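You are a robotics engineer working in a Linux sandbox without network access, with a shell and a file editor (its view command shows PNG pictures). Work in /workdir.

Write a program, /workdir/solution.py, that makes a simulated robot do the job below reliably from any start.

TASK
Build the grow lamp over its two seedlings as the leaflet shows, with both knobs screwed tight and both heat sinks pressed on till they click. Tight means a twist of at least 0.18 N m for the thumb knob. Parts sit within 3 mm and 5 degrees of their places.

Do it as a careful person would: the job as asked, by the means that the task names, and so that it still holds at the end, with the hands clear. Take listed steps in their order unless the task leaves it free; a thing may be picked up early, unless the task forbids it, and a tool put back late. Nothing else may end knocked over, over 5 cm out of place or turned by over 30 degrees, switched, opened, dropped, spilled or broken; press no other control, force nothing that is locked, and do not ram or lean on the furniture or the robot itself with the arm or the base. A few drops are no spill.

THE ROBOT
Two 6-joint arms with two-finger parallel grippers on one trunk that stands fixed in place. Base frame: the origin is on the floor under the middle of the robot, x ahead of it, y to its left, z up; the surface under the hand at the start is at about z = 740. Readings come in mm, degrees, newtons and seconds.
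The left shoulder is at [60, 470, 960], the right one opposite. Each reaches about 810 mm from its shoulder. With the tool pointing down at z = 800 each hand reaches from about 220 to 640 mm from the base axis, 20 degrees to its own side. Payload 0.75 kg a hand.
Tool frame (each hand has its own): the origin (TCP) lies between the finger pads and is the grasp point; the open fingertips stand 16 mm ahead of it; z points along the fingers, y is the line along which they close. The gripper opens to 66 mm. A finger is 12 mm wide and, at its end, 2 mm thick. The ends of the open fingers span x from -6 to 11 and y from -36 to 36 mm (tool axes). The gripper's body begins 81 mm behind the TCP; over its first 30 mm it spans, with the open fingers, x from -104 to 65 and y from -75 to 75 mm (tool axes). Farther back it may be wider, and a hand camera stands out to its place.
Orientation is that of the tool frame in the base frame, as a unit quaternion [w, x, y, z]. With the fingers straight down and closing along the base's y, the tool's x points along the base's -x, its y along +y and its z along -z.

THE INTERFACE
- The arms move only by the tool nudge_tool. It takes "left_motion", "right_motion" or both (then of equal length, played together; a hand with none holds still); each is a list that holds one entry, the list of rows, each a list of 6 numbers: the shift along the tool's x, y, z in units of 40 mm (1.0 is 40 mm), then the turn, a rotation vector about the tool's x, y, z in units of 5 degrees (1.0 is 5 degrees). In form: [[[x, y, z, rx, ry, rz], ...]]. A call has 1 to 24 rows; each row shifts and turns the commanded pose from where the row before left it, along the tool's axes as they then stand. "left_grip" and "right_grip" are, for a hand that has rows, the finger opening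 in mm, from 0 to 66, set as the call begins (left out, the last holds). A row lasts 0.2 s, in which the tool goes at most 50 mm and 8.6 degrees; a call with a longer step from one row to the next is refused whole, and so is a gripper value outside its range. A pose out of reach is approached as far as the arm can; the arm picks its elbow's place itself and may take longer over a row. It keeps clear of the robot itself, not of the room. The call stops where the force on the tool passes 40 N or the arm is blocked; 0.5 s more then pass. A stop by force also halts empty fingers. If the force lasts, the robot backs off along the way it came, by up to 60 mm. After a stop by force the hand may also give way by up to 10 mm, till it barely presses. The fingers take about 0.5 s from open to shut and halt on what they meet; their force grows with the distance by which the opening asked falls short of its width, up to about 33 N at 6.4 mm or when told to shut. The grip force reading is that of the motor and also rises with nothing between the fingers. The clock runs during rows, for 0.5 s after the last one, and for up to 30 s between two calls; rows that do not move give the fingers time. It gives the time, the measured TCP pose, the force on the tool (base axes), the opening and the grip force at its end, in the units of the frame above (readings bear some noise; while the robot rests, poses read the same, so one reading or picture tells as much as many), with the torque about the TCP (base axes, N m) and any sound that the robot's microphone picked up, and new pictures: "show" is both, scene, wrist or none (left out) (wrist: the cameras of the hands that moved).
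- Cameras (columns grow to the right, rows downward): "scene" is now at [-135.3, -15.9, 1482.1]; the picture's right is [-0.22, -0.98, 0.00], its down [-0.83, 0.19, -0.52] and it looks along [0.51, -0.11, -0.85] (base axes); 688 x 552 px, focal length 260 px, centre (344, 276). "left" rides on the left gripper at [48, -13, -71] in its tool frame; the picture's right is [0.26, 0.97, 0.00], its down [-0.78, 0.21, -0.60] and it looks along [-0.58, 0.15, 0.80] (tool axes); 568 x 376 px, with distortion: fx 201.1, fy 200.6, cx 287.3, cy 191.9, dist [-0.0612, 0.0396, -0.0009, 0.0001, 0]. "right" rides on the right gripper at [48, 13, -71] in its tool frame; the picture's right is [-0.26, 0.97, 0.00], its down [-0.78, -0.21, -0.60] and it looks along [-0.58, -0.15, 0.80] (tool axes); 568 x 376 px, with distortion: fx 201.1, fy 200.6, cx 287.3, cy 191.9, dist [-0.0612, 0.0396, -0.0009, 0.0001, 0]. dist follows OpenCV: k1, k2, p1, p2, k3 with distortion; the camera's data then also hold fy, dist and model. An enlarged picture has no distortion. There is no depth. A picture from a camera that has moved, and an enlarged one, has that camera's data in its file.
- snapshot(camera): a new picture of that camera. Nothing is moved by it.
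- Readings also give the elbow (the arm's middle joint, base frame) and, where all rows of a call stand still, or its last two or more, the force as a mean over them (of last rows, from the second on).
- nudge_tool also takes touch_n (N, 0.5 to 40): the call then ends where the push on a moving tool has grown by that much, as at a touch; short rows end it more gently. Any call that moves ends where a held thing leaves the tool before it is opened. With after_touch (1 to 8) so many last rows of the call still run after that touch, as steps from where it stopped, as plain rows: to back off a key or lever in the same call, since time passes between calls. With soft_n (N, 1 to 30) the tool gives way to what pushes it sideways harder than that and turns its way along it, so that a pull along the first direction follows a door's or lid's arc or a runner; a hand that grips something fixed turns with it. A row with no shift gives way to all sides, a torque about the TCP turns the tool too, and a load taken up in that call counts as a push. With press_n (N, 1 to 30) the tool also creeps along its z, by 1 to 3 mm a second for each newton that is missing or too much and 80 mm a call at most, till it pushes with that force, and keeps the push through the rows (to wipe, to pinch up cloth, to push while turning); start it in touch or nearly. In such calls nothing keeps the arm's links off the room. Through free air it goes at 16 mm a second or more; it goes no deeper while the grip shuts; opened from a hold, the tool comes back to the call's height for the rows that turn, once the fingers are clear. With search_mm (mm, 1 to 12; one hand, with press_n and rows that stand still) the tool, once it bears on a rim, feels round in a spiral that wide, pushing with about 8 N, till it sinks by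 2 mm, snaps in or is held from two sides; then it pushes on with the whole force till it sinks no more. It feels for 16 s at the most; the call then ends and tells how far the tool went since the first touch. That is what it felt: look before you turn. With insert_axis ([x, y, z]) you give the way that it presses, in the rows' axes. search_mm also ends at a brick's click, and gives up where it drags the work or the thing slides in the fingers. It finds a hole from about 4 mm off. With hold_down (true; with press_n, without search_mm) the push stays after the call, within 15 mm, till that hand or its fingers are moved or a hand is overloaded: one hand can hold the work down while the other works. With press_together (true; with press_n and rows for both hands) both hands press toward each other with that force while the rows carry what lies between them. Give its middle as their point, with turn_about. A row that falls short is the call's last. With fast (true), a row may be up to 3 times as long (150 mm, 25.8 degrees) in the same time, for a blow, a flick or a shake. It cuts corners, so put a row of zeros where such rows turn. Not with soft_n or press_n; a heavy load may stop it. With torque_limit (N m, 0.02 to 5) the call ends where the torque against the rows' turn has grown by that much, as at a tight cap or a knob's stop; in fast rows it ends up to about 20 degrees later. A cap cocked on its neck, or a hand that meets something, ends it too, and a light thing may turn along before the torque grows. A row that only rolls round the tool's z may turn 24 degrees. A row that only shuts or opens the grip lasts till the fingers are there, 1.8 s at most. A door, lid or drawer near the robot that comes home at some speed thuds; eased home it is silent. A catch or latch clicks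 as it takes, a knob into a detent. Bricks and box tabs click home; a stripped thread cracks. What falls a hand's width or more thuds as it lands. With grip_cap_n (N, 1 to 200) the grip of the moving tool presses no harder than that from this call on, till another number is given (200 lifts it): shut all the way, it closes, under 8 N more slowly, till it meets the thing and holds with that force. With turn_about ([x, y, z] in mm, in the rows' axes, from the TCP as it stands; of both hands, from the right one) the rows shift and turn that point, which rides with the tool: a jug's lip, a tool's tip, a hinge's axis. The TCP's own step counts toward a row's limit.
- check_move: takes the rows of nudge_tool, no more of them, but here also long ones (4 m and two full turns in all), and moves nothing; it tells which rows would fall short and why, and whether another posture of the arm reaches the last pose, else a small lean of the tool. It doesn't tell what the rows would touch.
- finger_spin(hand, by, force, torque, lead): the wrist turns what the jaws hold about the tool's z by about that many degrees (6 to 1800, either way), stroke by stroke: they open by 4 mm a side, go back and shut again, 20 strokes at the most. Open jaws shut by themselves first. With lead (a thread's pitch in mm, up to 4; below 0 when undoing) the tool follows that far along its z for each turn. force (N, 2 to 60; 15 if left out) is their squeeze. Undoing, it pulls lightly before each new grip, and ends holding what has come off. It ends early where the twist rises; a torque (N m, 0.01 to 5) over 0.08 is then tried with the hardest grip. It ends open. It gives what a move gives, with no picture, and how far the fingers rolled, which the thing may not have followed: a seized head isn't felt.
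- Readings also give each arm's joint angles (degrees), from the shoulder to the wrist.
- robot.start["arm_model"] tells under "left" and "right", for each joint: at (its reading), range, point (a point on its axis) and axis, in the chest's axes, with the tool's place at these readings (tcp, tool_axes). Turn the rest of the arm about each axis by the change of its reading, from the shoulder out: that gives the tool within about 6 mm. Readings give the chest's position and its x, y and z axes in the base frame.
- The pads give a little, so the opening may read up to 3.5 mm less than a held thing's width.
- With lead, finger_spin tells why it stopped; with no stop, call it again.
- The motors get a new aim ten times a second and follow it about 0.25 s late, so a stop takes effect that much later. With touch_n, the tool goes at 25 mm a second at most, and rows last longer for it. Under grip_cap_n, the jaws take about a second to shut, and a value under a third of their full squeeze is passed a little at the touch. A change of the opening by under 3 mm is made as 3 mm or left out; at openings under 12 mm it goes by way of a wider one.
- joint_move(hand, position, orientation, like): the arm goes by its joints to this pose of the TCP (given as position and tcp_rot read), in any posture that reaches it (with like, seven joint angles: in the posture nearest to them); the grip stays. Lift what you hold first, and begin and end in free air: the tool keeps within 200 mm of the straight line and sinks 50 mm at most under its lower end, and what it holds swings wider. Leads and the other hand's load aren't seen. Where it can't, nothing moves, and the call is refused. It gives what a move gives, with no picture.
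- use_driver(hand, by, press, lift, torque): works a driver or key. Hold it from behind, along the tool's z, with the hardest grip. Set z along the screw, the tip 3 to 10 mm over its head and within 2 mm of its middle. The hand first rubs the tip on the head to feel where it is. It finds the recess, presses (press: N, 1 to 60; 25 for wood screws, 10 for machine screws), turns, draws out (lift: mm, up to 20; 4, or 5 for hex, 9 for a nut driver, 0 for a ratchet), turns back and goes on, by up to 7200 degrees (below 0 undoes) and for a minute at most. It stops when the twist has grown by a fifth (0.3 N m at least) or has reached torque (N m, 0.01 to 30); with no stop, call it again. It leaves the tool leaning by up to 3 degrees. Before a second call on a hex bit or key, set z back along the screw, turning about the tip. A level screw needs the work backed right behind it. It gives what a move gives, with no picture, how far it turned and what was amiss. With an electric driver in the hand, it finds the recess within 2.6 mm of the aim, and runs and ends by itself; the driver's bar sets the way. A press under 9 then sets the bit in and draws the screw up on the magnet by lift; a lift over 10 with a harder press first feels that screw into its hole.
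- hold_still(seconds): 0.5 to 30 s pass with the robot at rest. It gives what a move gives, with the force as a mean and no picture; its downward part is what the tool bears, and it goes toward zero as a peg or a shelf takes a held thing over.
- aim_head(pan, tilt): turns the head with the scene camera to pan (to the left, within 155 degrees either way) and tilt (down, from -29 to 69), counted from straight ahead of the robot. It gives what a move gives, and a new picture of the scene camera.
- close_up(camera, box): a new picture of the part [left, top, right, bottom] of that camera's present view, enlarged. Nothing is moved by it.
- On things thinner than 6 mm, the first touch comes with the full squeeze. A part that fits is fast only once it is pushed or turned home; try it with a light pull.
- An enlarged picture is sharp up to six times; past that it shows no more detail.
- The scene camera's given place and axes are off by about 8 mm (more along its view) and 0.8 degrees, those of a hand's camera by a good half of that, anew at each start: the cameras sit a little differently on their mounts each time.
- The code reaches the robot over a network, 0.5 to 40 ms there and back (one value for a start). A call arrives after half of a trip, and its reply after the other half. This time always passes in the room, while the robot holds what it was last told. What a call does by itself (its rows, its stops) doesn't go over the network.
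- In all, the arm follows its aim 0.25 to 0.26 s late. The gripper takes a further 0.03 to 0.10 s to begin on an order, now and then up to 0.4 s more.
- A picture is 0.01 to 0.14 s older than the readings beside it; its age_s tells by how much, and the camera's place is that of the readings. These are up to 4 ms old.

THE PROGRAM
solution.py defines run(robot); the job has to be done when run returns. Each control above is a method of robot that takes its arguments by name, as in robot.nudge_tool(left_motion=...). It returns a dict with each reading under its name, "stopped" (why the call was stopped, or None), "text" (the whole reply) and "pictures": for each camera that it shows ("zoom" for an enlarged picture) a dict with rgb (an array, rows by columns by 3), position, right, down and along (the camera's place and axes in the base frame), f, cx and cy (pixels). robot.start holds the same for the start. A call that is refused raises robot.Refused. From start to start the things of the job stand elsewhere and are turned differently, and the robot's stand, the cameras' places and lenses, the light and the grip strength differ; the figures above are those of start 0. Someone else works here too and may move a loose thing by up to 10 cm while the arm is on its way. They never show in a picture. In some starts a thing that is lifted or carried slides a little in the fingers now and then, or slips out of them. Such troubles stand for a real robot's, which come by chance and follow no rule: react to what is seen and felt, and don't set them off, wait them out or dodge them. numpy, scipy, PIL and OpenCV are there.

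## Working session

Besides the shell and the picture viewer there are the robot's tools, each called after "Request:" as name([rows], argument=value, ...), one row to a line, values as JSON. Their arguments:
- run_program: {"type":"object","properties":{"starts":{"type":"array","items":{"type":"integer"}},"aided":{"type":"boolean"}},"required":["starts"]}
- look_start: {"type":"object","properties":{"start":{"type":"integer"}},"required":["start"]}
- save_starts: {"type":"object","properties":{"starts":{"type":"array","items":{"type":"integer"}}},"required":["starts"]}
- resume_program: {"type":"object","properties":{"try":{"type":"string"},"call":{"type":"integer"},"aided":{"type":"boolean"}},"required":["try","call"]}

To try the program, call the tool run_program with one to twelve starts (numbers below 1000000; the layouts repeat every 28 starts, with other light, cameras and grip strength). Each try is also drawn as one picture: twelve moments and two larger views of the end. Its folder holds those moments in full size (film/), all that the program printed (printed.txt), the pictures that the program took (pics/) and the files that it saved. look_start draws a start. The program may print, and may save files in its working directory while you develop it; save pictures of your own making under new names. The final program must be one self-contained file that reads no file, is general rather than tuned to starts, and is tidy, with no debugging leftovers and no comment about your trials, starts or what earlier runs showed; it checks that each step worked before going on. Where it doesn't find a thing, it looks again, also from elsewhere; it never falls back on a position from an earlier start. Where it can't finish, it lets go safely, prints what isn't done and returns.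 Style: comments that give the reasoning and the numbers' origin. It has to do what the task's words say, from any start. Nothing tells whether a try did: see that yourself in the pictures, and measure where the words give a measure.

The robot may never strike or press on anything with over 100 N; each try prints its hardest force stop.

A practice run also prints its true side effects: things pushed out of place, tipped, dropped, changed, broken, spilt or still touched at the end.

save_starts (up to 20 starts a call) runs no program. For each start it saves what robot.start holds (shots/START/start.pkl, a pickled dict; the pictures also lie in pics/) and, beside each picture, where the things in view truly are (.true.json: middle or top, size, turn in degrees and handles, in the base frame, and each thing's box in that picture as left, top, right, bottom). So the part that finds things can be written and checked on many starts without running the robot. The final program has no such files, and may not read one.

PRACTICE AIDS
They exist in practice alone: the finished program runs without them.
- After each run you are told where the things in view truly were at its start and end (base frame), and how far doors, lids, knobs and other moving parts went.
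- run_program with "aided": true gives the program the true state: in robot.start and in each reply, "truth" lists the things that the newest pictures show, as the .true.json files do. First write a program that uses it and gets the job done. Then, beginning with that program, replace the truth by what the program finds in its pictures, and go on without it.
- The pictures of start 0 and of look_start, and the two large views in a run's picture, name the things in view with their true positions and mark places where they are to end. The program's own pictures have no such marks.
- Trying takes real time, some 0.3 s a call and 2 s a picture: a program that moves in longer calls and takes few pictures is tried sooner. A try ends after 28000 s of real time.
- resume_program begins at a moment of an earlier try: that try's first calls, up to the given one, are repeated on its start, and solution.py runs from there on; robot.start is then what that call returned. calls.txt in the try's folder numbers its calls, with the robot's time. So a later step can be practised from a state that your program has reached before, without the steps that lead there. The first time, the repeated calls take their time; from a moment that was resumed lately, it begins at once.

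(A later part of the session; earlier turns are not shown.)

Request:
run_program(starts=[20,21,27,10,11,12,13,15])

```text
start 20: the program ran to its end; ended at 922 s after 576 calls; force stops 0; side effects: none; picture: runs/028_start20/film.png
truly, at the start (base frame, mm): lamp base middle [495.0, 10.0, 759.0], turned -90.0 degrees; pot saucer middle [353.0, 9.0, 757.0], turned -86.0 degrees; lamp bar middle [616.0, 70.0, 747.0], turned -92.0 degrees; square post middle [538.0, 266.0, 832.0], turned -83.0 degrees; seedling pot middle [450.0, 234.0, 780.0], turned -81.0 degrees; lamp shade middle [656.0, -245.0, 762.0], turned 137.0 degrees; light module middle [357.0, 247.0, 749.0], turned 84.0 degrees; square post middle [604.0, 273.0, 832.0], turned -83.0 degrees; seedling pot middle [693.0, 284.0, 780.0], turned 0.0 degrees; lamp shade middle [575.0, -185.0, 762.0], turned -74.0 degrees; light module middle [358.0, -132.0, 749.0], turned -36.0 degrees; thumb knob middle [490.0, -206.0, 753.0], turned -15.0 degrees; heat sink middle [450.0, -271.0, 755.0], turned 160.0 degrees; thumb knob middle [520.0, -332.0, 753.0], turned 22.0 degrees; heat sink middle [362.0, -235.0, 755.0], turned 176.0 degrees; filter cartridge middle [375.0, -402.0, 756.0], turned 90.0 degrees
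truly, at the end (base frame, mm): lamp base middle [495.0, 10.0, 759.0], turned -90.0 degrees; pot saucer middle [496.0, 9.0, 771.0], turned -90.0 degrees; lamp bar middle [616.0, 70.0, 747.0], turned -92.0 degrees; square post middle [320.0, 52.0, 750.0], turned -152.0 degrees; seedling pot middle [496.0, 61.0, 798.0], turned -93.0 degrees; lamp shade middle [656.0, -245.0, 762.0], turned 137.0 degrees; light module middle [357.0, 247.0, 749.0], turned 84.0 degrees; square post middle [412.0, 186.0, 750.0], turned 83.0 degrees; seedling pot middle [495.0, -43.0, 798.0], turned 0.0 degrees; lamp shade middle [575.0, -185.0, 762.0], turned -74.0 degrees; light module middle [358.0, -132.0, 749.0], turned -36.0 degrees; thumb knob middle [490.0, -206.0, 753.0], turned -15.0 degrees; heat sink middle [450.0, -271.0, 755.0], turned 160.0 degrees; thumb knob middle [520.0, -332.0, 753.0], turned 22.0 degrees; heat sink middle [362.0, -235.0, 755.0], turned 176.0 degrees; float keeper middle [365.0, -455.0, 747.0], turned 90.0 degrees
truly, parts that move: brown carton right bottom flap turns from 90 (shut) to 0 (open) degrees: -0 at the start, -0 to -0 on the way, -0 at the end
Mishap: the post is not seen where it was put
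Mishap: the post does not go in
Mishap: no loose post is to be seen
Mishap: no loose post is to be seen
doubts [] fitted 4
FAILED Trouble('no loose post is to be seen')

start 21: the program ran to its end; ended at 1237 s after 725 calls; force stops 0; side effects: none; picture: runs/028_start21/film.png
truly, at the start (base frame, mm): lamp base middle [431.0, -16.0, 759.0], turned -93.0 degrees; pot saucer middle [302.0, 52.0, 757.0], turned 95.0 degrees; lamp bar middle [543.0, 3.0, 747.0], turned -87.0 degrees; square post middle [480.0, 206.0, 832.0], turned -93.0 degrees; seedling pot middle [301.0, 236.0, 780.0], turned -152.0 degrees; lamp shade middle [414.0, -280.0, 762.0], turned 106.0 degrees; light module middle [278.0, -111.0, 749.0], turned -24.0 degrees; square post middle [546.0, 203.0, 832.0], turned -93.0 degrees; seedling pot middle [504.0, 286.0, 780.0], turned 156.0 degrees; lamp shade middle [583.0, -194.0, 762.0], turned -87.0 degrees; light module middle [668.0, -251.0, 749.0], turned 131.0 degrees; thumb knob middle [744.0, -218.0, 753.0], turned -31.0 degrees; heat sink middle [411.0, -207.0, 755.0], turned -163.0 degrees; thumb knob middle [290.0, -185.0, 753.0], turned 119.0 degrees; heat sink middle [533.0, -325.0, 755.0], turned 163.0 degrees; filter cartridge middle [325.0, -402.0, 756.0], turned 90.0 degrees
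truly, at the end (base frame, mm): lamp base middle [445.0, -14.0, 759.0], turned -96.0 degrees; pot saucer middle [446.0, -14.0, 771.0], turned 84.0 degrees; lamp bar middle [445.0, -14.0, 901.0], turned -96.0 degrees; square post middle [433.0, -132.0, 836.0], turned 174.0 degrees; seedling pot middle [452.0, 38.0, 798.0], turned -158.0 degrees; lamp shade middle [414.0, -280.0, 762.0], turned 106.0 degrees; light module middle [278.0, -111.0, 749.0], turned -24.0 degrees; square post middle [457.0, 103.0, 836.0], turned -97.0 degrees; seedling pot middle [441.0, -65.0, 798.0], turned -45.0 degrees; lamp shade middle [583.0, -194.0, 762.0], turned -87.0 degrees; light module middle [668.0, -251.0, 749.0], turned 131.0 degrees; thumb knob middle [457.0, 103.0, 921.0], turned 106.0 degrees; heat sink middle [302.0, -259.0, 755.0], turned -59.0 degrees; thumb knob middle [302.0, 122.0, 753.0], turned 112.0 degrees; heat sink middle [533.0, -325.0, 755.0], turned 163.0 degrees; float keeper middle [315.0, -455.0, 747.0], turned 90.0 degrees
truly, parts that move: brown carton right bottom flap turns from 90 (shut) to 0 (open) degrees: -0 at the start, -0 to -0 on the way, -0 at the end
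Mishap: the fingers shut to 0.0 mm on the knob
Mishap: the knob has come off its stud
Mishap: the place for the knob is not seen
Mishap: the place for the knob is not seen
Mishap: the place for the knob is not seen
doubts [] fitted 7
FAILED Trouble('the place for the knob is not seen')

start 27: the program ran to its end; ended at 1896 s after 1132 calls; force stops 0; side effects: none; picture: runs/028_start27/film.png
truly, at the start (base frame, mm): lamp base middle [555.0, -54.0, 759.0], turned -91.0 degrees; pot saucer middle [407.0, -51.0, 757.0], turned -87.0 degrees; lamp bar middle [682.0, -117.0, 747.0], turned -80.0 degrees; square post middle [621.0, 203.0, 832.0], turned -99.0 degrees; seedling pot middle [428.0, 153.0, 780.0], turned -32.0 degrees; lamp shade middle [737.0, -307.0, 762.0], turned 140.0 degrees; light module middle [455.0, 242.0, 749.0], turned 37.0 degrees; square post middle [686.0, 192.0, 832.0], turned -99.0 degrees; seedling pot middle [524.0, 147.0, 780.0], turned 170.0 degrees; lamp shade middle [620.0, -307.0, 762.0], turned -170.0 degrees; light module middle [526.0, -277.0, 749.0], turned 179.0 degrees; thumb knob middle [501.0, -222.0, 753.0], turned -177.0 degrees; heat sink middle [441.0, -204.0, 755.0], turned 101.0 degrees; thumb knob middle [478.0, -363.0, 753.0], turned -85.0 degrees; heat sink middle [413.0, -307.0, 755.0], turned -141.0 degrees; float ring middle [415.0, -555.0, 747.0], turned 90.0 degrees
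truly, at the end (base frame, mm): lamp base middle [555.0, -54.0, 759.0], turned -91.0 degrees; pot saucer middle [556.0, -55.0, 771.0], turned -91.0 degrees; lamp bar middle [555.0, -54.0, 901.0], turned -91.0 degrees; square post middle [558.0, 64.0, 836.0], turned -92.0 degrees; seedling pot middle [557.0, -2.0, 798.0], turned -168.0 degrees; lamp shade middle [556.0, -2.0, 904.0], turned 162.0 degrees; light module middle [554.0, -107.0, 928.0], turned -10.0 degrees; square post middle [552.0, -172.0, 836.0], turned 177.0 degrees; seedling pot middle [555.0, -108.0, 798.0], turned 137.0 degrees; lamp shade middle [554.0, -107.0, 904.0], turned -126.0 degrees; light module middle [556.0, -2.0, 928.0], turned 94.0 degrees; thumb knob middle [558.0, 64.0, 921.0], turned -114.0 degrees; heat sink middle [554.0, -107.0, 935.0], turned 88.0 degrees; thumb knob middle [552.0, -172.0, 921.0], turned -57.0 degrees; heat sink middle [556.0, -2.0, 935.0], turned 89.0 degrees; filter cartridge middle [425.0, -452.0, 756.0], turned 90.0 degrees
truly, parts that move: brown carton right bottom flap turns from 90 (shut) to 0 (open) degrees: -0 at the start, -0 to -0 on the way, -0 at the end; brown carton back bottom flap turns from 90 (shut) to 0 (open) degrees: 0 at the start, 0 to 0 on the way, 0 at the end
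doubts [] fitted 15

start 10: the program ran to its end; ended at 1180 s after 665 calls; force stops 0; side effects: none; picture: runs/028_start10/film.png
truly, at the start (base frame, mm): lamp base middle [448.0, -32.0, 759.0], turned -95.0 degrees; pot saucer middle [302.0, 50.0, 757.0], turned -90.0 degrees; lamp bar middle [556.0, -56.0, 747.0], turned -92.0 degrees; square post middle [517.0, 180.0, 832.0], turned -88.0 degrees; seedling pot middle [400.0, 151.0, 780.0], turned -87.0 degrees; lamp shade middle [583.0, -240.0, 762.0], turned -154.0 degrees; light module middle [338.0, 239.0, 749.0], turned 95.0 degrees; square post middle [583.0, 182.0, 832.0], turned -88.0 degrees; seedling pot middle [404.0, 235.0, 780.0], turned -9.0 degrees; lamp shade middle [698.0, -357.0, 762.0], turned 140.0 degrees; light module middle [401.0, -259.0, 749.0], turned 56.0 degrees; thumb knob middle [496.0, -253.0, 753.0], turned 101.0 degrees; heat sink middle [485.0, -377.0, 755.0], turned 107.0 degrees; thumb knob middle [349.0, -223.0, 753.0], turned -90.0 degrees; heat sink middle [375.0, -358.0, 755.0], turned -38.0 degrees; post holder middle [550.0, 181.0, 754.0], turned -88.0 degrees
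truly, at the end (base frame, mm): lamp base middle [456.0, 30.0, 759.0], turned -94.0 degrees; pot saucer middle [455.0, 29.0, 771.0], turned -94.0 degrees; lamp bar middle [456.0, 35.0, 905.0], turned -94.0 degrees; square post middle [463.0, 150.0, 836.0], turned -95.0 degrees; seedling pot middle [458.0, 80.0, 798.0], turned -75.0 degrees; lamp shade middle [583.0, -240.0, 762.0], turned -154.0 degrees; light module middle [338.0, 239.0, 749.0], turned 95.0 degrees; square post middle [448.0, -86.0, 843.0], turned -95.0 degrees; seedling pot middle [452.0, -23.0, 798.0], turned 1.0 degrees; lamp shade middle [698.0, -357.0, 762.0], turned 140.0 degrees; light module middle [401.0, -259.0, 749.0], turned 56.0 degrees; thumb knob middle [464.0, 152.0, 921.0], turned -137.0 degrees; heat sink middle [485.0, -377.0, 755.0], turned 107.0 degrees; thumb knob middle [448.0, -83.0, 928.0], turned 54.0 degrees; heat sink middle [375.0, -358.0, 755.0], turned -38.0 degrees; filter cartridge middle [325.0, -452.0, 756.0], turned 90.0 degrees
truly, parts that move: brown carton right bottom flap turns from 90 (shut) to 0 (open) degrees: -0 at the start, -0 to -0 on the way, -0 at the end
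Mishap: the fingers shut to 0.0 mm on the knob
Mishap: the knob has come off its stud
Mishap: no grip reaches the knob
Mishap: no grip reaches the knob
Mishap: no grip reaches the knob
doubts [] fitted 8
FAILED Trouble('no grip reaches the knob')

start 11: the program ran to its end; ended at 1726 s after 1090 calls; force stops 0; side effects: none; picture: runs/028_start11/film.png
truly, at the start (base frame, mm): lamp base middle [444.0, -23.0, 759.0], turned -86.0 degrees; pot saucer middle [308.0, 9.0, 757.0], turned -84.0 degrees; lamp bar middle [555.0, 10.0, 747.0], turned -90.0 degrees; square post middle [528.0, 207.0, 832.0], turned -100.0 degrees; seedling pot middle [497.0, 300.0, 780.0], turned -82.0 degrees; lamp shade middle [508.0, -208.0, 762.0], turned 117.0 degrees; light module middle [416.0, 172.0, 749.0], turned -29.0 degrees; square post middle [593.0, 196.0, 832.0], turned -100.0 degrees; seedling pot middle [326.0, 212.0, 780.0], turned -158.0 degrees; lamp shade middle [467.0, -329.0, 762.0], turned 97.0 degrees; light module middle [285.0, 145.0, 749.0], turned 60.0 degrees; thumb knob middle [613.0, 1.0, 753.0], turned -105.0 degrees; heat sink middle [305.0, -140.0, 755.0], turned -102.0 degrees; thumb knob middle [598.0, -297.0, 753.0], turned -125.0 degrees; heat sink middle [349.0, -218.0, 755.0], turned 135.0 degrees; filter cartridge middle [325.0, -402.0, 756.0], turned 90.0 degrees
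truly, at the end (base frame, mm): lamp base middle [444.0, -23.0, 759.0], turned -86.0 degrees; pot saucer middle [445.0, -22.0, 771.0], turned -86.0 degrees; lamp bar middle [444.0, -23.0, 901.0], turned -86.0 degrees; square post middle [437.0, 95.0, 836.0], turned -178.0 degrees; seedling pot middle [449.0, -74.0, 798.0], turned -138.0 degrees; lamp shade middle [447.0, -75.0, 904.0], turned 124.0 degrees; light module middle [447.0, -75.0, 928.0], turned 170.0 degrees; square post middle [452.0, -140.0, 836.0], turned -178.0 degrees; seedling pot middle [442.0, 30.0, 798.0], turned -153.0 degrees; lamp shade middle [441.0, 29.0, 904.0], turned -171.0 degrees; light module middle [441.0, 29.0, 928.0], turned 58.0 degrees; thumb knob middle [437.0, 95.0, 921.0], turned -38.0 degrees; heat sink middle [441.0, 29.0, 935.0], turned -86.0 degrees; thumb knob middle [452.0, -140.0, 921.0], turned -9.0 degrees; heat sink middle [447.0, -75.0, 935.0], turned 93.0 degrees; float keeper middle [315.0, -455.0, 747.0], turned 90.0 degrees
truly, parts that move: brown carton right bottom flap turns from 90 (shut) to 0 (open) degrees: -0 at the start, -0 to -0 on the way, -0 at the end
Mishap: the place for the bar is not seen
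doubts [] fitted 15

start 12: the program ran to its end; ended at 579 s after 300 calls; force stops 0; side effects: gl pot1 on the floor; picture: runs/028_start12/film.png
truly, at the start (base frame, mm): lamp base middle [496.0, 66.0, 759.0], turned -88.0 degrees; pot saucer middle [381.0, 105.0, 757.0], turned -86.0 degrees; lamp bar middle [619.0, 64.0, 747.0], turned -87.0 degrees; square post middle [537.0, 269.0, 832.0], turned -98.0 degrees; seedling pot middle [514.0, 341.0, 780.0], turned 9.0 degrees; lamp shade middle [623.0, -240.0, 762.0], turned -129.0 degrees; light module middle [446.0, 297.0, 749.0], turned 40.0 degrees; square post middle [602.0, 260.0, 832.0], turned -98.0 degrees; seedling pot middle [356.0, 301.0, 780.0], turned 54.0 degrees; lamp shade middle [701.0, -216.0, 762.0], turned 175.0 degrees; light module middle [493.0, -218.0, 749.0], turned -88.0 degrees; thumb knob middle [653.0, -154.0, 753.0], turned -177.0 degrees; heat sink middle [408.0, -286.0, 755.0], turned 50.0 degrees; thumb knob middle [371.0, -79.0, 753.0], turned 56.0 degrees; heat sink middle [566.0, -140.0, 755.0], turned -64.0 degrees; post holder middle [570.0, 265.0, 754.0], turned -98.0 degrees
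truly, at the end (base frame, mm): lamp base middle [496.0, 66.0, 759.0], turned -88.0 degrees; pot saucer middle [496.0, 67.0, 771.0], turned -88.0 degrees; lamp bar middle [609.0, 71.0, 747.0], turned -82.0 degrees; square post middle [537.0, 269.0, 832.0], turned -98.0 degrees; seedling pot middle [494.0, 119.0, 798.0], turned 176.0 degrees; lamp shade middle [623.0, -240.0, 762.0], turned -129.0 degrees; light module middle [446.0, 297.0, 749.0], turned 40.0 degrees; square post middle [602.0, 260.0, 832.0], turned -98.0 degrees; seedling pot middle [-258.0, 172.0, 27.0], turned 162.0 degrees; lamp shade middle [701.0, -216.0, 762.0], turned 175.0 degrees; light module middle [493.0, -218.0, 749.0], turned -88.0 degrees; thumb knob middle [653.0, -154.0, 753.0], turned -177.0 degrees; heat sink middle [408.0, -286.0, 755.0], turned 50.0 degrees; thumb knob middle [371.0, -79.0, 753.0], turned 56.0 degrees; heat sink middle [566.0, -140.0, 755.0], turned -64.0 degrees; float ring middle [365.0, -455.0, 747.0], turned 90.0 degrees
truly, parts that move: brown carton right bottom flap turns from 90 (shut) to 0 (open) degrees: -0 at the start, -0 to -0 on the way, -0 at the end
Mishap: the pot slipped out of the fingers
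Mishap: no loose pot is to be seen
Mishap: no loose pot is to be seen
Mishap: no loose pot is to be seen
Mishap: no loose pot is to be seen
doubts [] fitted 3
FAILED Trouble('no loose pot is to be seen')

start 13: the program ran to its end; ended at 593 s after 326 calls; force stops 0; side effects: none; picture: runs/028_start13/film.png
truly, at the start (base frame, mm): lamp base middle [435.0, -77.0, 759.0], turned -89.0 degrees; pot saucer middle [303.0, -101.0, 757.0], turned 81.0 degrees; lamp bar middle [570.0, -87.0, 747.0], turned -83.0 degrees; square post middle [501.0, 150.0, 832.0], turned -88.0 degrees; seedling pot middle [332.0, 141.0, 780.0], turned -36.0 degrees; lamp shade middle [453.0, -419.0, 762.0], turned 63.0 degrees; light module middle [258.0, 49.0, 749.0], turned 30.0 degrees; square post middle [567.0, 152.0, 832.0], turned -88.0 degrees; seedling pot middle [426.0, 141.0, 780.0], turned 86.0 degrees; lamp shade middle [492.0, -287.0, 762.0], turned 6.0 degrees; light module middle [315.0, -251.0, 749.0], turned 2.0 degrees; thumb knob middle [582.0, -397.0, 753.0], turned -47.0 degrees; heat sink middle [327.0, -365.0, 755.0], turned -1.0 degrees; thumb knob middle [391.0, -294.0, 753.0], turned -4.0 degrees; heat sink middle [327.0, 49.0, 755.0], turned -83.0 degrees; humidifier tank middle [485.0, -532.0, 790.0], turned 90.0 degrees
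truly, at the end (base frame, mm): lamp base middle [435.0, -77.0, 759.0], turned -89.0 degrees; pot saucer middle [435.0, -77.0, 771.0], turned 91.0 degrees; lamp bar middle [570.0, -87.0, 747.0], turned -83.0 degrees; square post middle [433.0, 41.0, 836.0], turned -179.0 degrees; seedling pot middle [435.0, -25.0, 798.0], turned -35.0 degrees; lamp shade middle [453.0, -419.0, 762.0], turned 63.0 degrees; light module middle [258.0, 49.0, 749.0], turned 30.0 degrees; square post middle [332.0, -26.0, 822.0], turned -136.0 degrees; seedling pot middle [436.0, -128.0, 798.0], turned 162.0 degrees; lamp shade middle [492.0, -287.0, 762.0], turned 6.0 degrees; light module middle [315.0, -251.0, 749.0], turned 2.0 degrees; thumb knob middle [582.0, -397.0, 753.0], turned -47.0 degrees; heat sink middle [327.0, -365.0, 755.0], turned -1.0 degrees; thumb knob middle [391.0, -294.0, 753.0], turned -4.0 degrees; heat sink middle [327.0, 49.0, 755.0], turned -83.0 degrees; filter cartridge middle [325.0, -502.0, 756.0], turned 90.0 degrees
truly, parts that move: brown carton back bottom flap turns from 90 (shut) to 0 (open) degrees: 0 at the start, 0 to 0 on the way, 0 at the end
Mishap: the post is not seen where it was put
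Mishap: no loose post is to be seen
Mishap: no loose post is to be seen
Mishap: no loose post is to be seen
doubts [] fitted 5
FAILED Trouble('no loose post is to be seen')

start 15: the program ran to its end; ended at 1459 s after 855 calls; force stops 0; side effects: none; picture: runs/028_start15/film.png
truly, at the start (base frame, mm): lamp base middle [446.0, 12.0, 759.0], turned -96.0 degrees; pot saucer middle [325.0, 10.0, 757.0], turned -90.0 degrees; lamp bar middle [573.0, 16.0, 747.0], turned -82.0 degrees; square post middle [496.0, 218.0, 832.0], turned -95.0 degrees; seedling pot middle [299.0, 228.0, 780.0], turned -175.0 degrees; lamp shade middle [350.0, -282.0, 762.0], turned 125.0 degrees; light module middle [310.0, 161.0, 749.0], turned -44.0 degrees; square post middle [562.0, 212.0, 832.0], turned -95.0 degrees; seedling pot middle [426.0, 299.0, 780.0], turned -168.0 degrees; lamp shade middle [698.0, -180.0, 762.0], turned 56.0 degrees; light module middle [257.0, 156.0, 749.0], turned 103.0 degrees; thumb knob middle [275.0, -153.0, 753.0], turned 0.0 degrees; heat sink middle [519.0, -196.0, 755.0], turned -41.0 degrees; thumb knob middle [568.0, -304.0, 753.0], turned 101.0 degrees; heat sink middle [415.0, -191.0, 755.0], turned -57.0 degrees; post holder middle [529.0, 215.0, 754.0], turned -95.0 degrees
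truly, at the end (base frame, mm): lamp base middle [470.0, -9.0, 759.0], turned -106.0 degrees; pot saucer middle [471.0, -9.0, 771.0], turned -106.0 degrees; lamp bar middle [468.0, -14.0, 907.0], turned -106.0 degrees; square post middle [436.0, -125.0, 836.0], turned -107.0 degrees; seedling pot middle [486.0, 41.0, 798.0], turned 169.0 degrees; lamp shade middle [350.0, -282.0, 762.0], turned 125.0 degrees; light module middle [310.0, 161.0, 749.0], turned -44.0 degrees; square post middle [501.0, 102.0, 847.0], turned -107.0 degrees; seedling pot middle [457.0, -59.0, 798.0], turned 100.0 degrees; lamp shade middle [698.0, -180.0, 762.0], turned 56.0 degrees; light module middle [257.0, 156.0, 749.0], turned 103.0 degrees; thumb knob middle [435.0, -128.0, 921.0], turned 76.0 degrees; heat sink middle [519.0, -196.0, 755.0], turned -41.0 degrees; thumb knob middle [499.0, 98.0, 932.0], turned -131.0 degrees; heat sink middle [302.0, -4.0, 755.0], turned -31.0 degrees; float ring middle [315.0, -505.0, 747.0], turned 90.0 degrees
truly, parts that move: brown carton right bottom flap turns from 90 (shut) to 0 (open) degrees: -0 at the start, -0 to -0 on the way, -0 at the end
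Mishap: the fingers shut to 0.0 mm on the knob
Mishap: the knob has come off its stud
Mishap: no loose knob is to be seen
Mishap: no grip reaches the knob
Mishap: no grip reaches the knob
doubts [] fitted 8
FAILED Trouble('no grip reaches the knob')
```

```bash
cd /workdir && for s in 21 10 15; do echo "== $s"; awk '/ screw /{n++} {a[NR]=$0} /shut to 0.0|grip \(0, 2[0-9], 4\) 0.0/{if(!e)e=NR} END{for(i=e-22;i<=e+8;i++)print a[i]}' runs/028_start$s/out.txt | cut -c1-170; done
```

```text
== 21
 413   723     grip (0, 23, 4) 27.4 21.6
 414   724       piece 4 of 2217 twist 0.23 T 0.34 err [-0.4 -0.2 -0.1] 27.4
 415   725       piece 8 of 2221 twist 0.27 T 0.39 err [-0.6 -0.6  0. ] 27.4
 416   727       piece 12 of 2225 twist 0.19 T 0.38 err [-0.8 -0.9  0.1] 27.4
 417   728       piece 16 of 2229 twist 0.32 T 0.40 err [-1.5 -0.9  0.3] 27.4
 419   730     grip (42,) 42.3 0.1
 421   734     grip (0, 20, 4) 27.7 16.4
 422   736       piece 22 of 2251 twist 0.15 T 0.24 err [-2.5 -1.2  0.5] 27.2
 423   738       piece 45 of 2274 twist 0.10 T 0.10 err [-4.2 -1.9  0.8] 23.8
 424   740       piece 67 of 2296 twist 0.07 T 0.04 err [0.2 1.4 2.5] 16.5
 425   742     !! nudge_tool stopped in row 6 (left hand): the held thing left the tool; the commanded pose is now the measured one []
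 425   742       piece 90 of 2319 twist -0.00 T -0.01 err [0. 0. 0.] 0.0
 426   745       piece 112 of 2341 twist 0.05 T 0.00 err [ 0.7 -1.7  6.8] 0.0
 427   747       piece 135 of 2364 twist -0.01 T 0.03 err [ 0.7 -3.1  7.1] 0.0
 428   749       piece 157 of 2386 twist 0.05 T 0.01 err [ 1.3 -2.8 10.2] 0.0
 429   752       piece 180 of 2409 twist 0.06 T 0.05 err [-0.9 -3.9 10.9] 0.0
 430   754       piece 202 of 2431 twist 0.04 T 0.01 err [-0.4 -4.1 11.2] 0.0
 431   756       piece 225 of 2454 twist 0.06 T 0.05 err [-0.8 -5.3 10.6] 0.0
 432   759       piece 247 of 2476 twist 0.03 T 0.01 err [-0.3 -4.1 10. ] 0.0
 433   761       piece 270 of 2499 twist 0.03 T -0.01 err [-0.2 -3.  10.6] 0.0
 435   763     grip (42,) 41.2 0.1
 440   774     glide 4 err [-0.5 -1.9  4.5] [-0.3  0.  -0. ]
 441   776     grip (0, 20, 4) 0.0 11.5
 441   776     let_go L knob
 443   778       grip (48.5,) 48.2 0.0
 444   780       line z960.7 err [-0.6  0.3 -3.6] [ 0.2  0.3 -0.1] F [0.0, -0.1, -5.2] 48.4
 445   780     fit#95 knob 0.11 [444.95  99.91 908.67] yaw 176.1 tilt 0.6 d [-5.7 -1.4  0.2  0.6  0.   9.5]
 445   780     forget knob[439 100 908]
 445   780     TROUBLE the knob has come off its stud
 445   780   recover
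 447   782     grip (52.0,) 52.1 0.1
== 10
 559  1008       piece 24 of 2286 twist 0.28 T 0.43 err [ 4.3 -4.7  1.3] 26.5
 560  1009       piece 28 of 2290 twist 0.28 T 0.37 err [ 4.6 -5.7  1.2] 25.7
 561  1011       piece 32 of 2294 twist 0.25 T 0.30 err [ 5.3 -7.   1.3] 25.4
 562  1013       piece 36 of 2298 twist 0.28 T 0.40 err [ 6.2 -8.3  1.3] 25.0
 563  1014       piece 40 of 2302 twist 0.15 T 0.20 err [ 7.1 -9.8  1. ] 24.2
 565  1016     grip (42,) 42.1 0.1
 567  1021     grip (0, 20, 4) 27.7 19.3
 568  1023       piece 22 of 2324 twist 0.21 T 0.31 err [ 2.9 -3.5  2.8] 26.9
 569  1025       piece 45 of 2347 twist 0.17 T 0.21 err [ 5.4 -9.7  3.5] 23.8
 570  1028       piece 67 of 2369 twist 0.13 T 0.12 err [  6.8 -15.6   3.8] 17.2
 571  1030     !! nudge_tool stopped in row 9 (right hand): the held thing left the tool; the commanded pose is now the measured one []
 571  1030       piece 90 of 2392 twist 0.00 T -0.02 err [0. 0. 0.] 0.0
 572  1033       piece 112 of 2414 twist 0.02 T 0.06 err [  8.7 -13.8   5.6] 0.0
 573  1035       piece 135 of 2437 twist -0.01 T -0.02 err [  7.8 -12.7   6. ] 0.0
 574  1037       piece 157 of 2459 twist 0.03 T 0.04 err [  5.3 -10.2   6.6] 0.0
 575  1040       piece 180 of 2482 twist -0.02 T 0.02 err [ 3.7 -6.5  7.3] 0.0
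 576  1042       piece 202 of 2504 twist -0.03 T 0.02 err [ 1.6 -3.2  7.4] 0.0
 577  1044       piece 225 of 2527 twist 0.03 T 0.05 err [ 0.6  0.4 10.8] 0.0
 578  1047       piece 247 of 2549 twist 0.01 T 0.03 err [ 0.4  1.8 11.3] 0.0
 579  1049       piece 270 of 2572 twist 0.02 T 0.01 err [-1.1  3.6 11.4] 0.0
 581  1050     grip (42,) 41.0 0.0
 586  1061     glide 4 err [ 0.5 -1.6 10.5] [ 0.3 -0.7 -0. ]
 587  1064     grip (0, 20, 4) 0.0 21.1
 587  1064     let_go R knob
 589  1066       grip (48.5,) 46.0 0.1
 590  1067       line z952.3 err [ -1.3  10.  -13.9] [0.  1.3 0.5] F [-5.0, -9.5, -6.8] 47.6
 591  1067     fit#90 knob 0.19 [ 452.88 -152.65  907.28] yaw 104.2 tilt 0.4 d [ -8.3 -13.9  -1.5   0.4  -0.   13.1]
 591  1067     forget knob[ 439 -145  909]
 591  1067     TROUBLE the knob has come off its stud
 591  1067   recover
 593  1070     grip (59.6,) 58.5 0.1
== 15
 743  1269       piece 202 of 2401 twist 0.07 T 0.09 err [  7.9 -11.2  11.9] 0.0
 744  1272       piece 225 of 2423 twist 0.09 T 0.09 err [  6.8 -11.2  12.1] 0.0
 745  1274       piece 247 of 2446 twist 0.03 T 0.02 err [ 1.  -2.4 11.9] 0.0
 746  1276       piece 270 of 2468 twist 0.05 T 0.04 err [-1.7  1.5 11.3] 0.0
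 748  1278     grip (42,) 41.2 0.1
 753  1289     glide 4 err [1.1 1.  0.1] [-0.1 -0.  -0. ]
 754  1291     grip (0, 20, 4) 27.7 17.9
 755  1294       piece 22 of 2491 twist 0.14 T 0.23 err [-4.3  7.8 -0.8] 26.8
 756  1296       piece 45 of 2513 twist 0.12 T 0.26 err [-4.7  7.4 -0.3] 23.6
 757  1298       piece 67 of 2536 twist 0.05 T 0.07 err [-2.7  6.   1.4] 10.1
 758  1300     !! nudge_tool stopped in row 2 (right hand): the held thing left the tool; the commanded pose is now the measured one []
 758  1300       piece 90 of 2558 twist 0.00 T 0.00 err [0. 0. 0.] 0.0
 759  1302       piece 112 of 2581 twist -0.02 T 0.05 err [1.3 1.9 6.7] 0.0
 760  1304       piece 135 of 2603 twist 0.00 T 0.04 err [1.2 0.7 9.2] 0.0
 761  1307       piece 157 of 2626 twist 0.05 T 0.05 err [ 0.8  1.5 10.2] 0.0
 762  1309       piece 180 of 2648 twist 0.01 T 0.05 err [0.3 2.  9.7] 0.0
 763  1312       piece 202 of 2671 twist 0.06 T 0.06 err [1.7 0.6 9.7] 0.0
 764  1314       piece 225 of 2693 twist 0.07 T 0.01 err [ 1.   0.7 10.6] 0.0
 765  1316       piece 247 of 2716 twist 0.03 T 0.03 err [ 1.5  0.2 10.4] 0.0
 766  1318       piece 270 of 2738 twist 0.01 T -0.01 err [2.1 0.5 9.9] 0.0
 768  1320     grip (42,) 42.0 0.2
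 773  1331     glide 4 err [ 0.1 -0.8 11.5] [ 0.8 -1.  -0.2]
 774  1334     grip (0, 20, 4) 0.0 2.7
 774  1334     let_go R knob
 776  1337       grip (48.5,) 47.5 0.1
 777  1338       line z979.4 err [ -2.6   1.6 -11. ] [-0.5  0.9 -0.2] F [-6.5, -6.2, -5.5] 48.5
 778  1338     fit#134 knob 0.01 [ 446.6  -102.05  908.8 ] yaw -148.4 tilt 0.2 d [ -8.8   9.8  -0.5  -0.2  -0.  -11.1]
 778  1338     forget knob[ 434 -101  909]
 778  1338     TROUBLE the knob has come off its stud
 778  1338   recover
 780  1341     grip (60.5,) 60.4 0.1
```

```bash
cd /workdir && for s in 028_start21 028_start10 028_start15 027_start14 027_start21 028_start27 028_start11 024_start4; do echo "== $s"; awk '/ screw /{printf "\n%s %s\n",$4,$NF} / piece /{t=$7=="" ? 0 : $7; if($6>1950){printf "%s:%s ",$6,$8}} /grip \(0, 2[0-9]/{if(t!=""&&last>1950)printf "|%s ",$5} / piece /{last=$6}' runs/$s/out.txt | cut -c1-900; echo; done
```

```text
== 028_start21

L (330,0,0)
1957:0.05 1980:0.11 2002:0.15 2025:0.05 2047:0.06 2070:0.07 2092:0.15 2115:0.14 2137:0.06 2160:0.07 |20, 2182:0.24 |23, 2186:0.28 2190:0.32 |20, 2213:0.29 |23, 2217:0.23 2221:0.27 2225:0.19 2229:0.32 |20, 2251:0.15 2274:0.10 2296:0.07 2319:-0.00 2341:0.05 2364:-0.01 2386:0.05 2409:0.06 2431:0.04 2454:0.06 2476:0.03 2499:0.03 |20, |200, |200, |200, |200, |200, 

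== 028_start10

L (345,0,0)
1957:-0.05 1980:0.03 2002:0.02 2025:0.04 2047:-0.00 2070:0.03 2092:0.05 2115:-0.01 2137:0.01 2160:0.07 |20, 2182:0.26 |23, 2186:0.27 2190:0.23 2194:0.20 2198:0.22 2202:0.30 |20, 2225:0.29 |23, 2229:0.26 2233:0.24 2237:0.24 2241:0.17 2245:0.29 |20, 2267:0.29 |23, 2271:0.34 |200, 
R (75,0,0)
|20, 1957:0.03 1980:0.05 2002:0.10 2025:0.01 2047:0.05 2070:0.02 2092:0.03 2115:0.01 2137:0.09 2160:0.09 |20, 2182:0.35 |23, 2186:0.35 |20, 2209:0.31 |23, 2213:0.32 |20, 2235:0.26 |23, 2239:0.34 |20, 2262:0.28 |23, 2266:0.28 2270:0.27 2274:0.21 2278:0.27 2282:0.24 2286:0.28 2290:0.28 2294:0.25 2298:0.28 2302:0.15 |20, 2324:0.21 2347:0.17 2369:0.13 2392:0.00 2414:0.02 2437:-0.01 2459:0.03 2482:-0.02 2504:-0.03 2527:0.03 2549:0.01 2572:0.02 |20, 

== 028_start15

L (330,0,0)
1957:0.00 1980:0.01 2002:0.02 2025:0.07 2047:0.04 2070:0.11 2092:0.04 2115:0.04 2137:0.02 2160:0.16 |20, 2182:0.29 |23, 2186:0.23 2190:0.26 2194:0.15 2198:0.27 2202:0.27 2206:0.31 |20, 2229:0.32 |23, 2233:0.26 2237:0.21 2241:0.13 2245:0.20 2249:0.27 2253:0.29 2257:0.18 2261:0.17 2265:0.09 2269:0.21 |20, 2291:0.17 2314:0.15 2336:0.17 2359:0.19 2381:0.18 2404:0.15 2426:0.23 2449:0.22 2471:0.15 2494:0.01 2516:-0.00 2539:0.03 |20, 2561:0.26 |25, 2565:0.26 2569:0.28 2573:0.33 2577:0.40 |200, 
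R (75,0,0)
|20, 1957:0.05 1980:0.05 2002:0.07 2025:0.04 2047:0.10 2070:0.12 2092:0.02 2115:0.10 2137:0.06 2160:0.11 |20, 2182:0.33 |23, 2186:0.23 2190:0.24 2194:0.23 2198:0.31 |20, 2221:0.18 2243:0.13 2266:0.02 2288:0.00 2311:0.02 2333:0.02 2356:-0.02 2378:0.00 2401:0.07 2423:0.09 2446:0.03 2468:0.05 |20, 2491:0.14 2513:0.12 2536:0.05 2558:0.00 2581:-0.02 2603:0.00 2626:0.05 2648:0.01 2671:0.06 2693:0.07 2716:0.03 2738:0.01 |20, 

== 027_start14

L (345,0,0)
1957:0.03 1980:0.08 2002:0.08 2025:0.05 2047:0.01 2070:0.11 2092:0.08 2115:-0.02 2137:0.04 2160:0.04 |20, 2182:0.23 |23, 2186:0.19 2190:0.27 2194:0.16 2198:0.23 2202:0.20 2206:0.13 2210:0.17 2214:0.26 2218:0.22 2222:0.20 |20, 2245:0.15 2267:-0.01 2290:-0.00 2312:0.05 2335:0.05 2357:0.06 2380:0.03 2402:0.09 2425:0.04 2447:0.06 2470:0.10 2492:0.02 |20, 2515:0.22 |25, 2519:0.16 2523:0.16 2527:0.15 2531:0.24 2535:0.30 |200, 
R (90,35,0)
|20, 1980:0.15 |20, 2025:0.25 |20, 2070:0.18 |20, 2092:0.16 2115:0.30 |23, 2119:0.08 2123:0.05 2127:0.11 2131:0.14 2135:0.06 2139:0.08 2143:0.10 2147:0.01 2151:0.15 2155:0.19 |20, 2177:0.13 2200:0.27 |25, 2204:0.16 2208:0.08 2212:0.10 2216:0.22 2220:0.26 2224:0.12 2228:0.26 2232:0.13 2236:0.16 2240:0.21 |20, 2262:0.20 2285:0.36 |27, 2289:0.18 2293:0.25 2297:0.24 2301:0.14 2305:0.19 2309:0.29 2313:0.28 2317:0.19 2321:0.12 2325:0.23 |20, 2347:0.18 2370:0.40 |29, 2374:0.26 2378:0.20 2382:0.09 2386:0.16 2390:0.13 2394:0.24 2398:0.24 2402:0.33 2406:0.16 2410:0.22 |20, 2432:0.18 2455:0.14 |20, 2477:0.16 2500:0.23 |20, 2522:0.15 2545:0.25 |20, 2567:0.23 2590:0.27 |20, 2612:0.20 2635:0.37 2639:0.25 2643:0.27 2647:0.26 2651:0.29 2655:0.14 2659:0.22 2663:0.41 |200, |200, |200, |200, |200, |200, |200, |200, 

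== 027_start21

L (330,0,0)
1957:0.09 1980:0.04 2002:0.08 2025:0.08 2047:0.08 2070:0.06 2092:0.04 2115:0.06 2137:0.10 2160:0.11 |20, 2182:0.21 |23, 2186:0.19 2190:0.22 2194:0.26 2198:0.29 2202:0.39 |20, 2225:0.19 2247:0.24 |23, 2251:0.21 2255:0.25 2259:0.23 2263:0.13 2267:0.21 2271:0.23 2275:0.30 2279:0.37 |200, |200, 
R (150,0,0)
|20, 1957:0.04 1980:0.03 2002:0.05 2025:0.03 2047:0.04 2070:0.03 2092:0.10 2115:0.04 2137:0.04 2160:0.06 |20, 2182:0.28 |23, 2186:0.29 |20, 2209:0.13 2231:0.20 |23, 2235:0.30 |20, 2258:0.18 2280:0.18 2303:0.26 |23, 2307:0.23 2311:0.18 2315:0.17 2319:0.22 2323:0.29 |200, 

== 028_start27

L (255,25,0)
1980:0.06 |20, 2025:0.09 |20, 2070:0.04 |20, 2092:0.05 2115:0.08 |20, 2137:0.05 2160:0.13 |20, 2182:0.15 2205:0.21 |23, 2209:0.20 2213:0.29 |20, 2235:0.04 2258:0.12 |20, 2280:0.08 2303:0.08 |20, 2325:0.09 2348:0.19 |20, 2370:0.25 |23, 2374:0.20 2378:0.16 2382:0.16 2386:0.25 2390:0.24 2394:0.17 2398:0.12 2402:0.10 2406:0.19 2410:0.22 |20, 2433:0.20 2455:0.28 |25, 2459:0.18 2463:0.19 2467:0.24 2471:0.24 2475:0.24 2479:0.24 2483:0.29 2487:0.30 |200, 
R (60,10,0)
|20, 1957:0.08 1980:0.06 |20, 2047:0.05 2070:0.02 |20, 2092:0.09 2115:0.09 2137:0.10 2160:0.10 |20, 2182:0.11 2205:0.24 |23, 2209:0.16 2213:0.12 2217:0.11 2221:0.23 2225:0.20 2229:0.21 2233:0.18 2237:0.06 2241:0.16 2245:0.23 |20, 2267:0.18 2290:0.17 2312:0.14 2335:0.17 |20, 2357:0.23 |25, 2361:0.26 2365:0.21 2369:0.15 2373:0.17 2377:0.21 2381:0.34 |200, |200, |200, |200, |200, |200, |200, 

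== 028_start11

L (60,0,0)
1957:0.06 1980:0.02 2002:0.03 2025:0.06 2047:0.07 2070:0.05 2092:0.09 2115:0.07 2137:0.07 2160:0.07 |20, 2182:0.25 |23, 2186:0.26 2190:0.26 2194:0.31 |20, 2217:0.30 |23, 2221:0.31 |20, 2243:0.22 |23, 2247:0.26 2251:0.37 |200, 
R (150,0,0)
|20, 1957:0.03 1980:0.01 2002:0.09 2025:-0.02 2047:0.03 2070:-0.04 2092:0.02 2115:0.04 2137:0.02 2160:0.09 |20, 2182:0.30 |23, 2186:0.30 |20, 2209:0.28 |23, 2213:0.30 |20, 2235:0.23 |23, 2239:0.25 2243:0.22 2247:0.18 2251:0.25 2255:0.30 |200, |200, |200, |200, |200, |200, 

== 024_start4

L (345,0,0)
1957:0.06 1980:0.07 2002:0.05 2025:0.07 2047:0.08 2070:0.07 2092:0.05 2115:0.05 2137:0.05 2160:0.12 |20, 2182:0.34 |23, 2186:0.25 2190:0.20 2194:0.09 2198:0.15 2202:0.27 2206:0.34 |200, 
R (75,45,0)
|20, 
```

```bash
cd /workdir && echo 20; awk '/mount post/{p=1} p' runs/028_start20/out.txt | grep -v -E "^\s*[0-9]+\s+[0-9]+\s+(glide)" | cut -c1-175 | head -60; grep -n "post" runs/028_start20/out.txt | grep -E "pick|put|TROUBLE" | head -20 | cut -c1-150
```

```text
20
 142   236 mount post place[490 132 755]
 142   236   plan post[345   1 742] place[490 132 755] -> (0.47,L,(270,0,0),place[490 132 755],(270,0,0))
 142   236   plan post[533 271 750] place[490 132 755] -> (0.72,L,(270,0,0),place[490 132 755],(270,0,0))
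 142   236   pick L post[345   1 742] (270,0,0)
 144   242     fit#59 post 0.90 [345.38   0.85 742.12] yaw 27.1 tilt 0.2 d [ 0.3 -0.3 -0.1 -0.1 -0.  -0.9]
 149   251     line z867.1 err [ 0.1 -0.6  0.4] [-0.1 -0.2 -0.3] F [0.6, -2.7, 3.4] 40.0
 150   252     line z863.1 err [-1.6 -0.5 -0.4] [ 0.1 -0.1 -0.3] F [0.1, -1.0, 3.8] 40.0
 151   254     grip (0, 200, 4) 19.0 33.3
 152   255     line z892.6 err [-3.5  0.5 -4.2] [0.5 0.3 0. ] F [-0.8, 1.1, -6.2] 19.0
 152   255   put L place[490 132 755] (270,0,0)
 154   261     line z919.4 err [ 2.2 -0.6  5.8] [-0.6 -0.6  0. ] F [15.5, -11.6, 7.3] 19.0
 155   261     fit#60 post 0.45 [510.32 131.12 805.39] yaw 90.4 tilt 1.7 d [ 1.7  0.   0.7 -0.5 -2.3 -0.1]
 155   261     fit#61 post 0.49 [510.88 131.06 802.26] yaw 90.5 tilt 0.2 d [ 4.4  0.5 -2.4 -0.7 -0.6 -0.1]
 155   261     fit#62 post 0.45 [510.05 130.96 806.75] yaw 91.3 tilt 2.5 d [ 0.5 -0.8  2.   0.  -3.1  0.7]
 156   261     fit#63 base 0.85 [492.01  15.36 739.97] yaw 90.6 tilt 0.4 d [ 1.4 -0.9 -0.5  0.3 -0.   0.1]
 157   263       line z916.3 err [5.7 2.4 8.7] [-0.3 -1.2 -0.1] F [12.8, -11.3, 6.7] 19.0
 158   264       line z912.3 err [ 6.  -0.7 11.4] [-1.  -1.3 -0.2] F [7.7, -7.9, 23.3] 19.0
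 163   271       line z898.3 err [ 0.4 -4.6  6.2] [-0.6 -0.2 -0.1] F [-6.4, 1.4, 33.4] 19.2
 164   272       line z894.3 err [ 1.9 -3.4  7.5] [-0.7 -0.4  0. ] F [-4.6, -0.3, 33.7] 19.5
 165   273       line z890.3 err [ 3.2 -2.6  8.1] [-0.8 -0.6  0. ] F [-1.9, -2.7, 34.6] 19.2
 166   274       line z886.3 err [ 3.2 -2.7  8.4] [-0.8 -0.6 -0.1] F [-3.0, -1.9, 34.5] 19.3
 167   275       line z882.3 err [ 3.3 -2.9  8.2] [-0.8 -0.6 -0.1] F [-2.6, -2.1, 34.2] 19.3
 168   276       line z875.3 err [ 1.1 -3.8  4.1] [-0.5 -0.1 -0.1] F [-8.5, 1.3, 32.8] 19.5
 169   277       line z871.3 err [ 1.2 -3.8  5.6] [-0.5 -0.2 -0.1] F [-5.0, -0.4, 33.6] 19.3
 170   278       line z867.3 err [ 1.5 -3.4  5.7] [-0.4 -0.2 -0.2] F [-3.6, -2.8, 35.1] 19.5
 170   278     tap L place[491 133 755] [491.  133.6 874.8] -> -1.85
 170   278   let_go L post
 172   280     grip (40,) 40.0 0.1
 173   282     line z918.6 err [ -7.5   1.5 -36.5] [2.4 3.3 0.2] F [-5.8, 5.0, -3.3] 40.0
 174   282     fit#64 post 0.31 [491.89 128.28 753.63] yaw 90.4 tilt 0.7 d [-2.1 -4.6  2.6  0.2  0.2  0.1]
 174   282     forget post[487 130 751]
 174   282     TROUBLE the post is not seen where it was put
 174   282   recover
 176   284     grip (52.0,) 52.1 0.0
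 177   286     line z924.0 err [ -4.7   1.4 -30.2] [2.3 2.8 0.2] F [-14.6, 10.4, -1.8] 52.1
 177   286     survey [478.51 139.95 883.99]
 185   291       stock#3 gone () new () missing (post)
 187   298       line z1044.1 err [  3.2  -0.7 -14.1] [1.  1.7 0.3] F [-2.3, 1.8, -1.5] 52.1
 188   298       fit#65 post 0.00 [596.27 279.7  750.  ] yaw 96.6 tilt 0.0 d [ 0.  0.  0.  0.  0. -0.]
 188   298       stock#4 gone () new () missing (post)
 191   307       fit#66 post 0.38 [590.96 277.15 750.  ] yaw 96.6 tilt 0.0 d [-1.9  5.6  0.  -0.   0.  -0. ]
 191   307       stock#5 gone () new () missing (post)
 194   314       fit#67 post 0.33 [600.67 285.51 750.  ] yaw 96.6 tilt 0.0 d [ 5.3 -5.   0.   0.   0.  -0. ]
 194   314       stock#6 gone () new () missing (post)
 198   324       fit#68 post 0.08 [595.93 284.26 750.  ] yaw 96.6 tilt 0.0 d [ 4.6 -0.2  0.   0.  -0.   0. ]
 198   324       stock#7 gone () new () missing (post)
 202   335       line z957.0 err [-0.3  0.8 -2.6] [0.3 0.1 0.2] F [-11.7, 5.7, -1.3] 52.1
 203   335       fit#69 post 0.06 [592.6  281.37 750.  ] yaw 96.6 tilt 0.0 d [ 2.1  3.4  0.  -0.   0.   0. ]
 203   335       stock#8 gone () new () missing (post)
 206   344       fit#70 post 0.49 [590.62 284.12 750.  ] yaw 96.6 tilt 0.0 d [ 5.   5.1  0.   0.  -0.  -0. ]
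 206   344       stock#9 gone () new () missing (post)
 209   352       fit#71 post 0.10 [596.44 279.59 750.  ] yaw 96.6 tilt 0.0 d [-0.1 -0.2 -0.  -0.  -0.  -0. ]
 209   352       stock#10 gone () new () missing (post)
 212   359       fit#72 post 0.00 [596.27 279.7  750.  ] yaw 96.6 tilt 0.0 d [ 0.  0.  0.  0.  0. -0.]
 212   359       stock#11 gone () new () missing (post)
 216   369       fit#73 post 0.00 [596.27 279.7  750.  ] yaw 96.6 tilt 0.0 d [ 0.  0.  0.  0.  0. -0.]
 216   369       stock#12 gone () new () missing (post)
 219   378       fit#74 post 0.00 [596.27 279.7  750.  ] yaw 96.6 tilt 0.0 d [ 0.  0.  0.  0.  0. -0.]
 219   378       stock#13 gone () new () missing (post)
 219   378   plan post[533 271 750] place[491 133 755] -> (0.72,L,(270,0,0),place[491 133 755],(270,0,0))
115:  97   167       pick L post[597 280 750] (270,0,0)
127:  99   173       pick L post[600 280 750] (270,5,0)
179: 142   236   pick L post[345   1 742] (270,0,0)
209: 174   282     TROUBLE the post is not seen where it was put
238: 219   378   pick L post[533 271 750] (270,0,0)
494: 446   648     TROUBLE the post does not go in
608: 575   918   TROUBLE no loose post is to be seen
```

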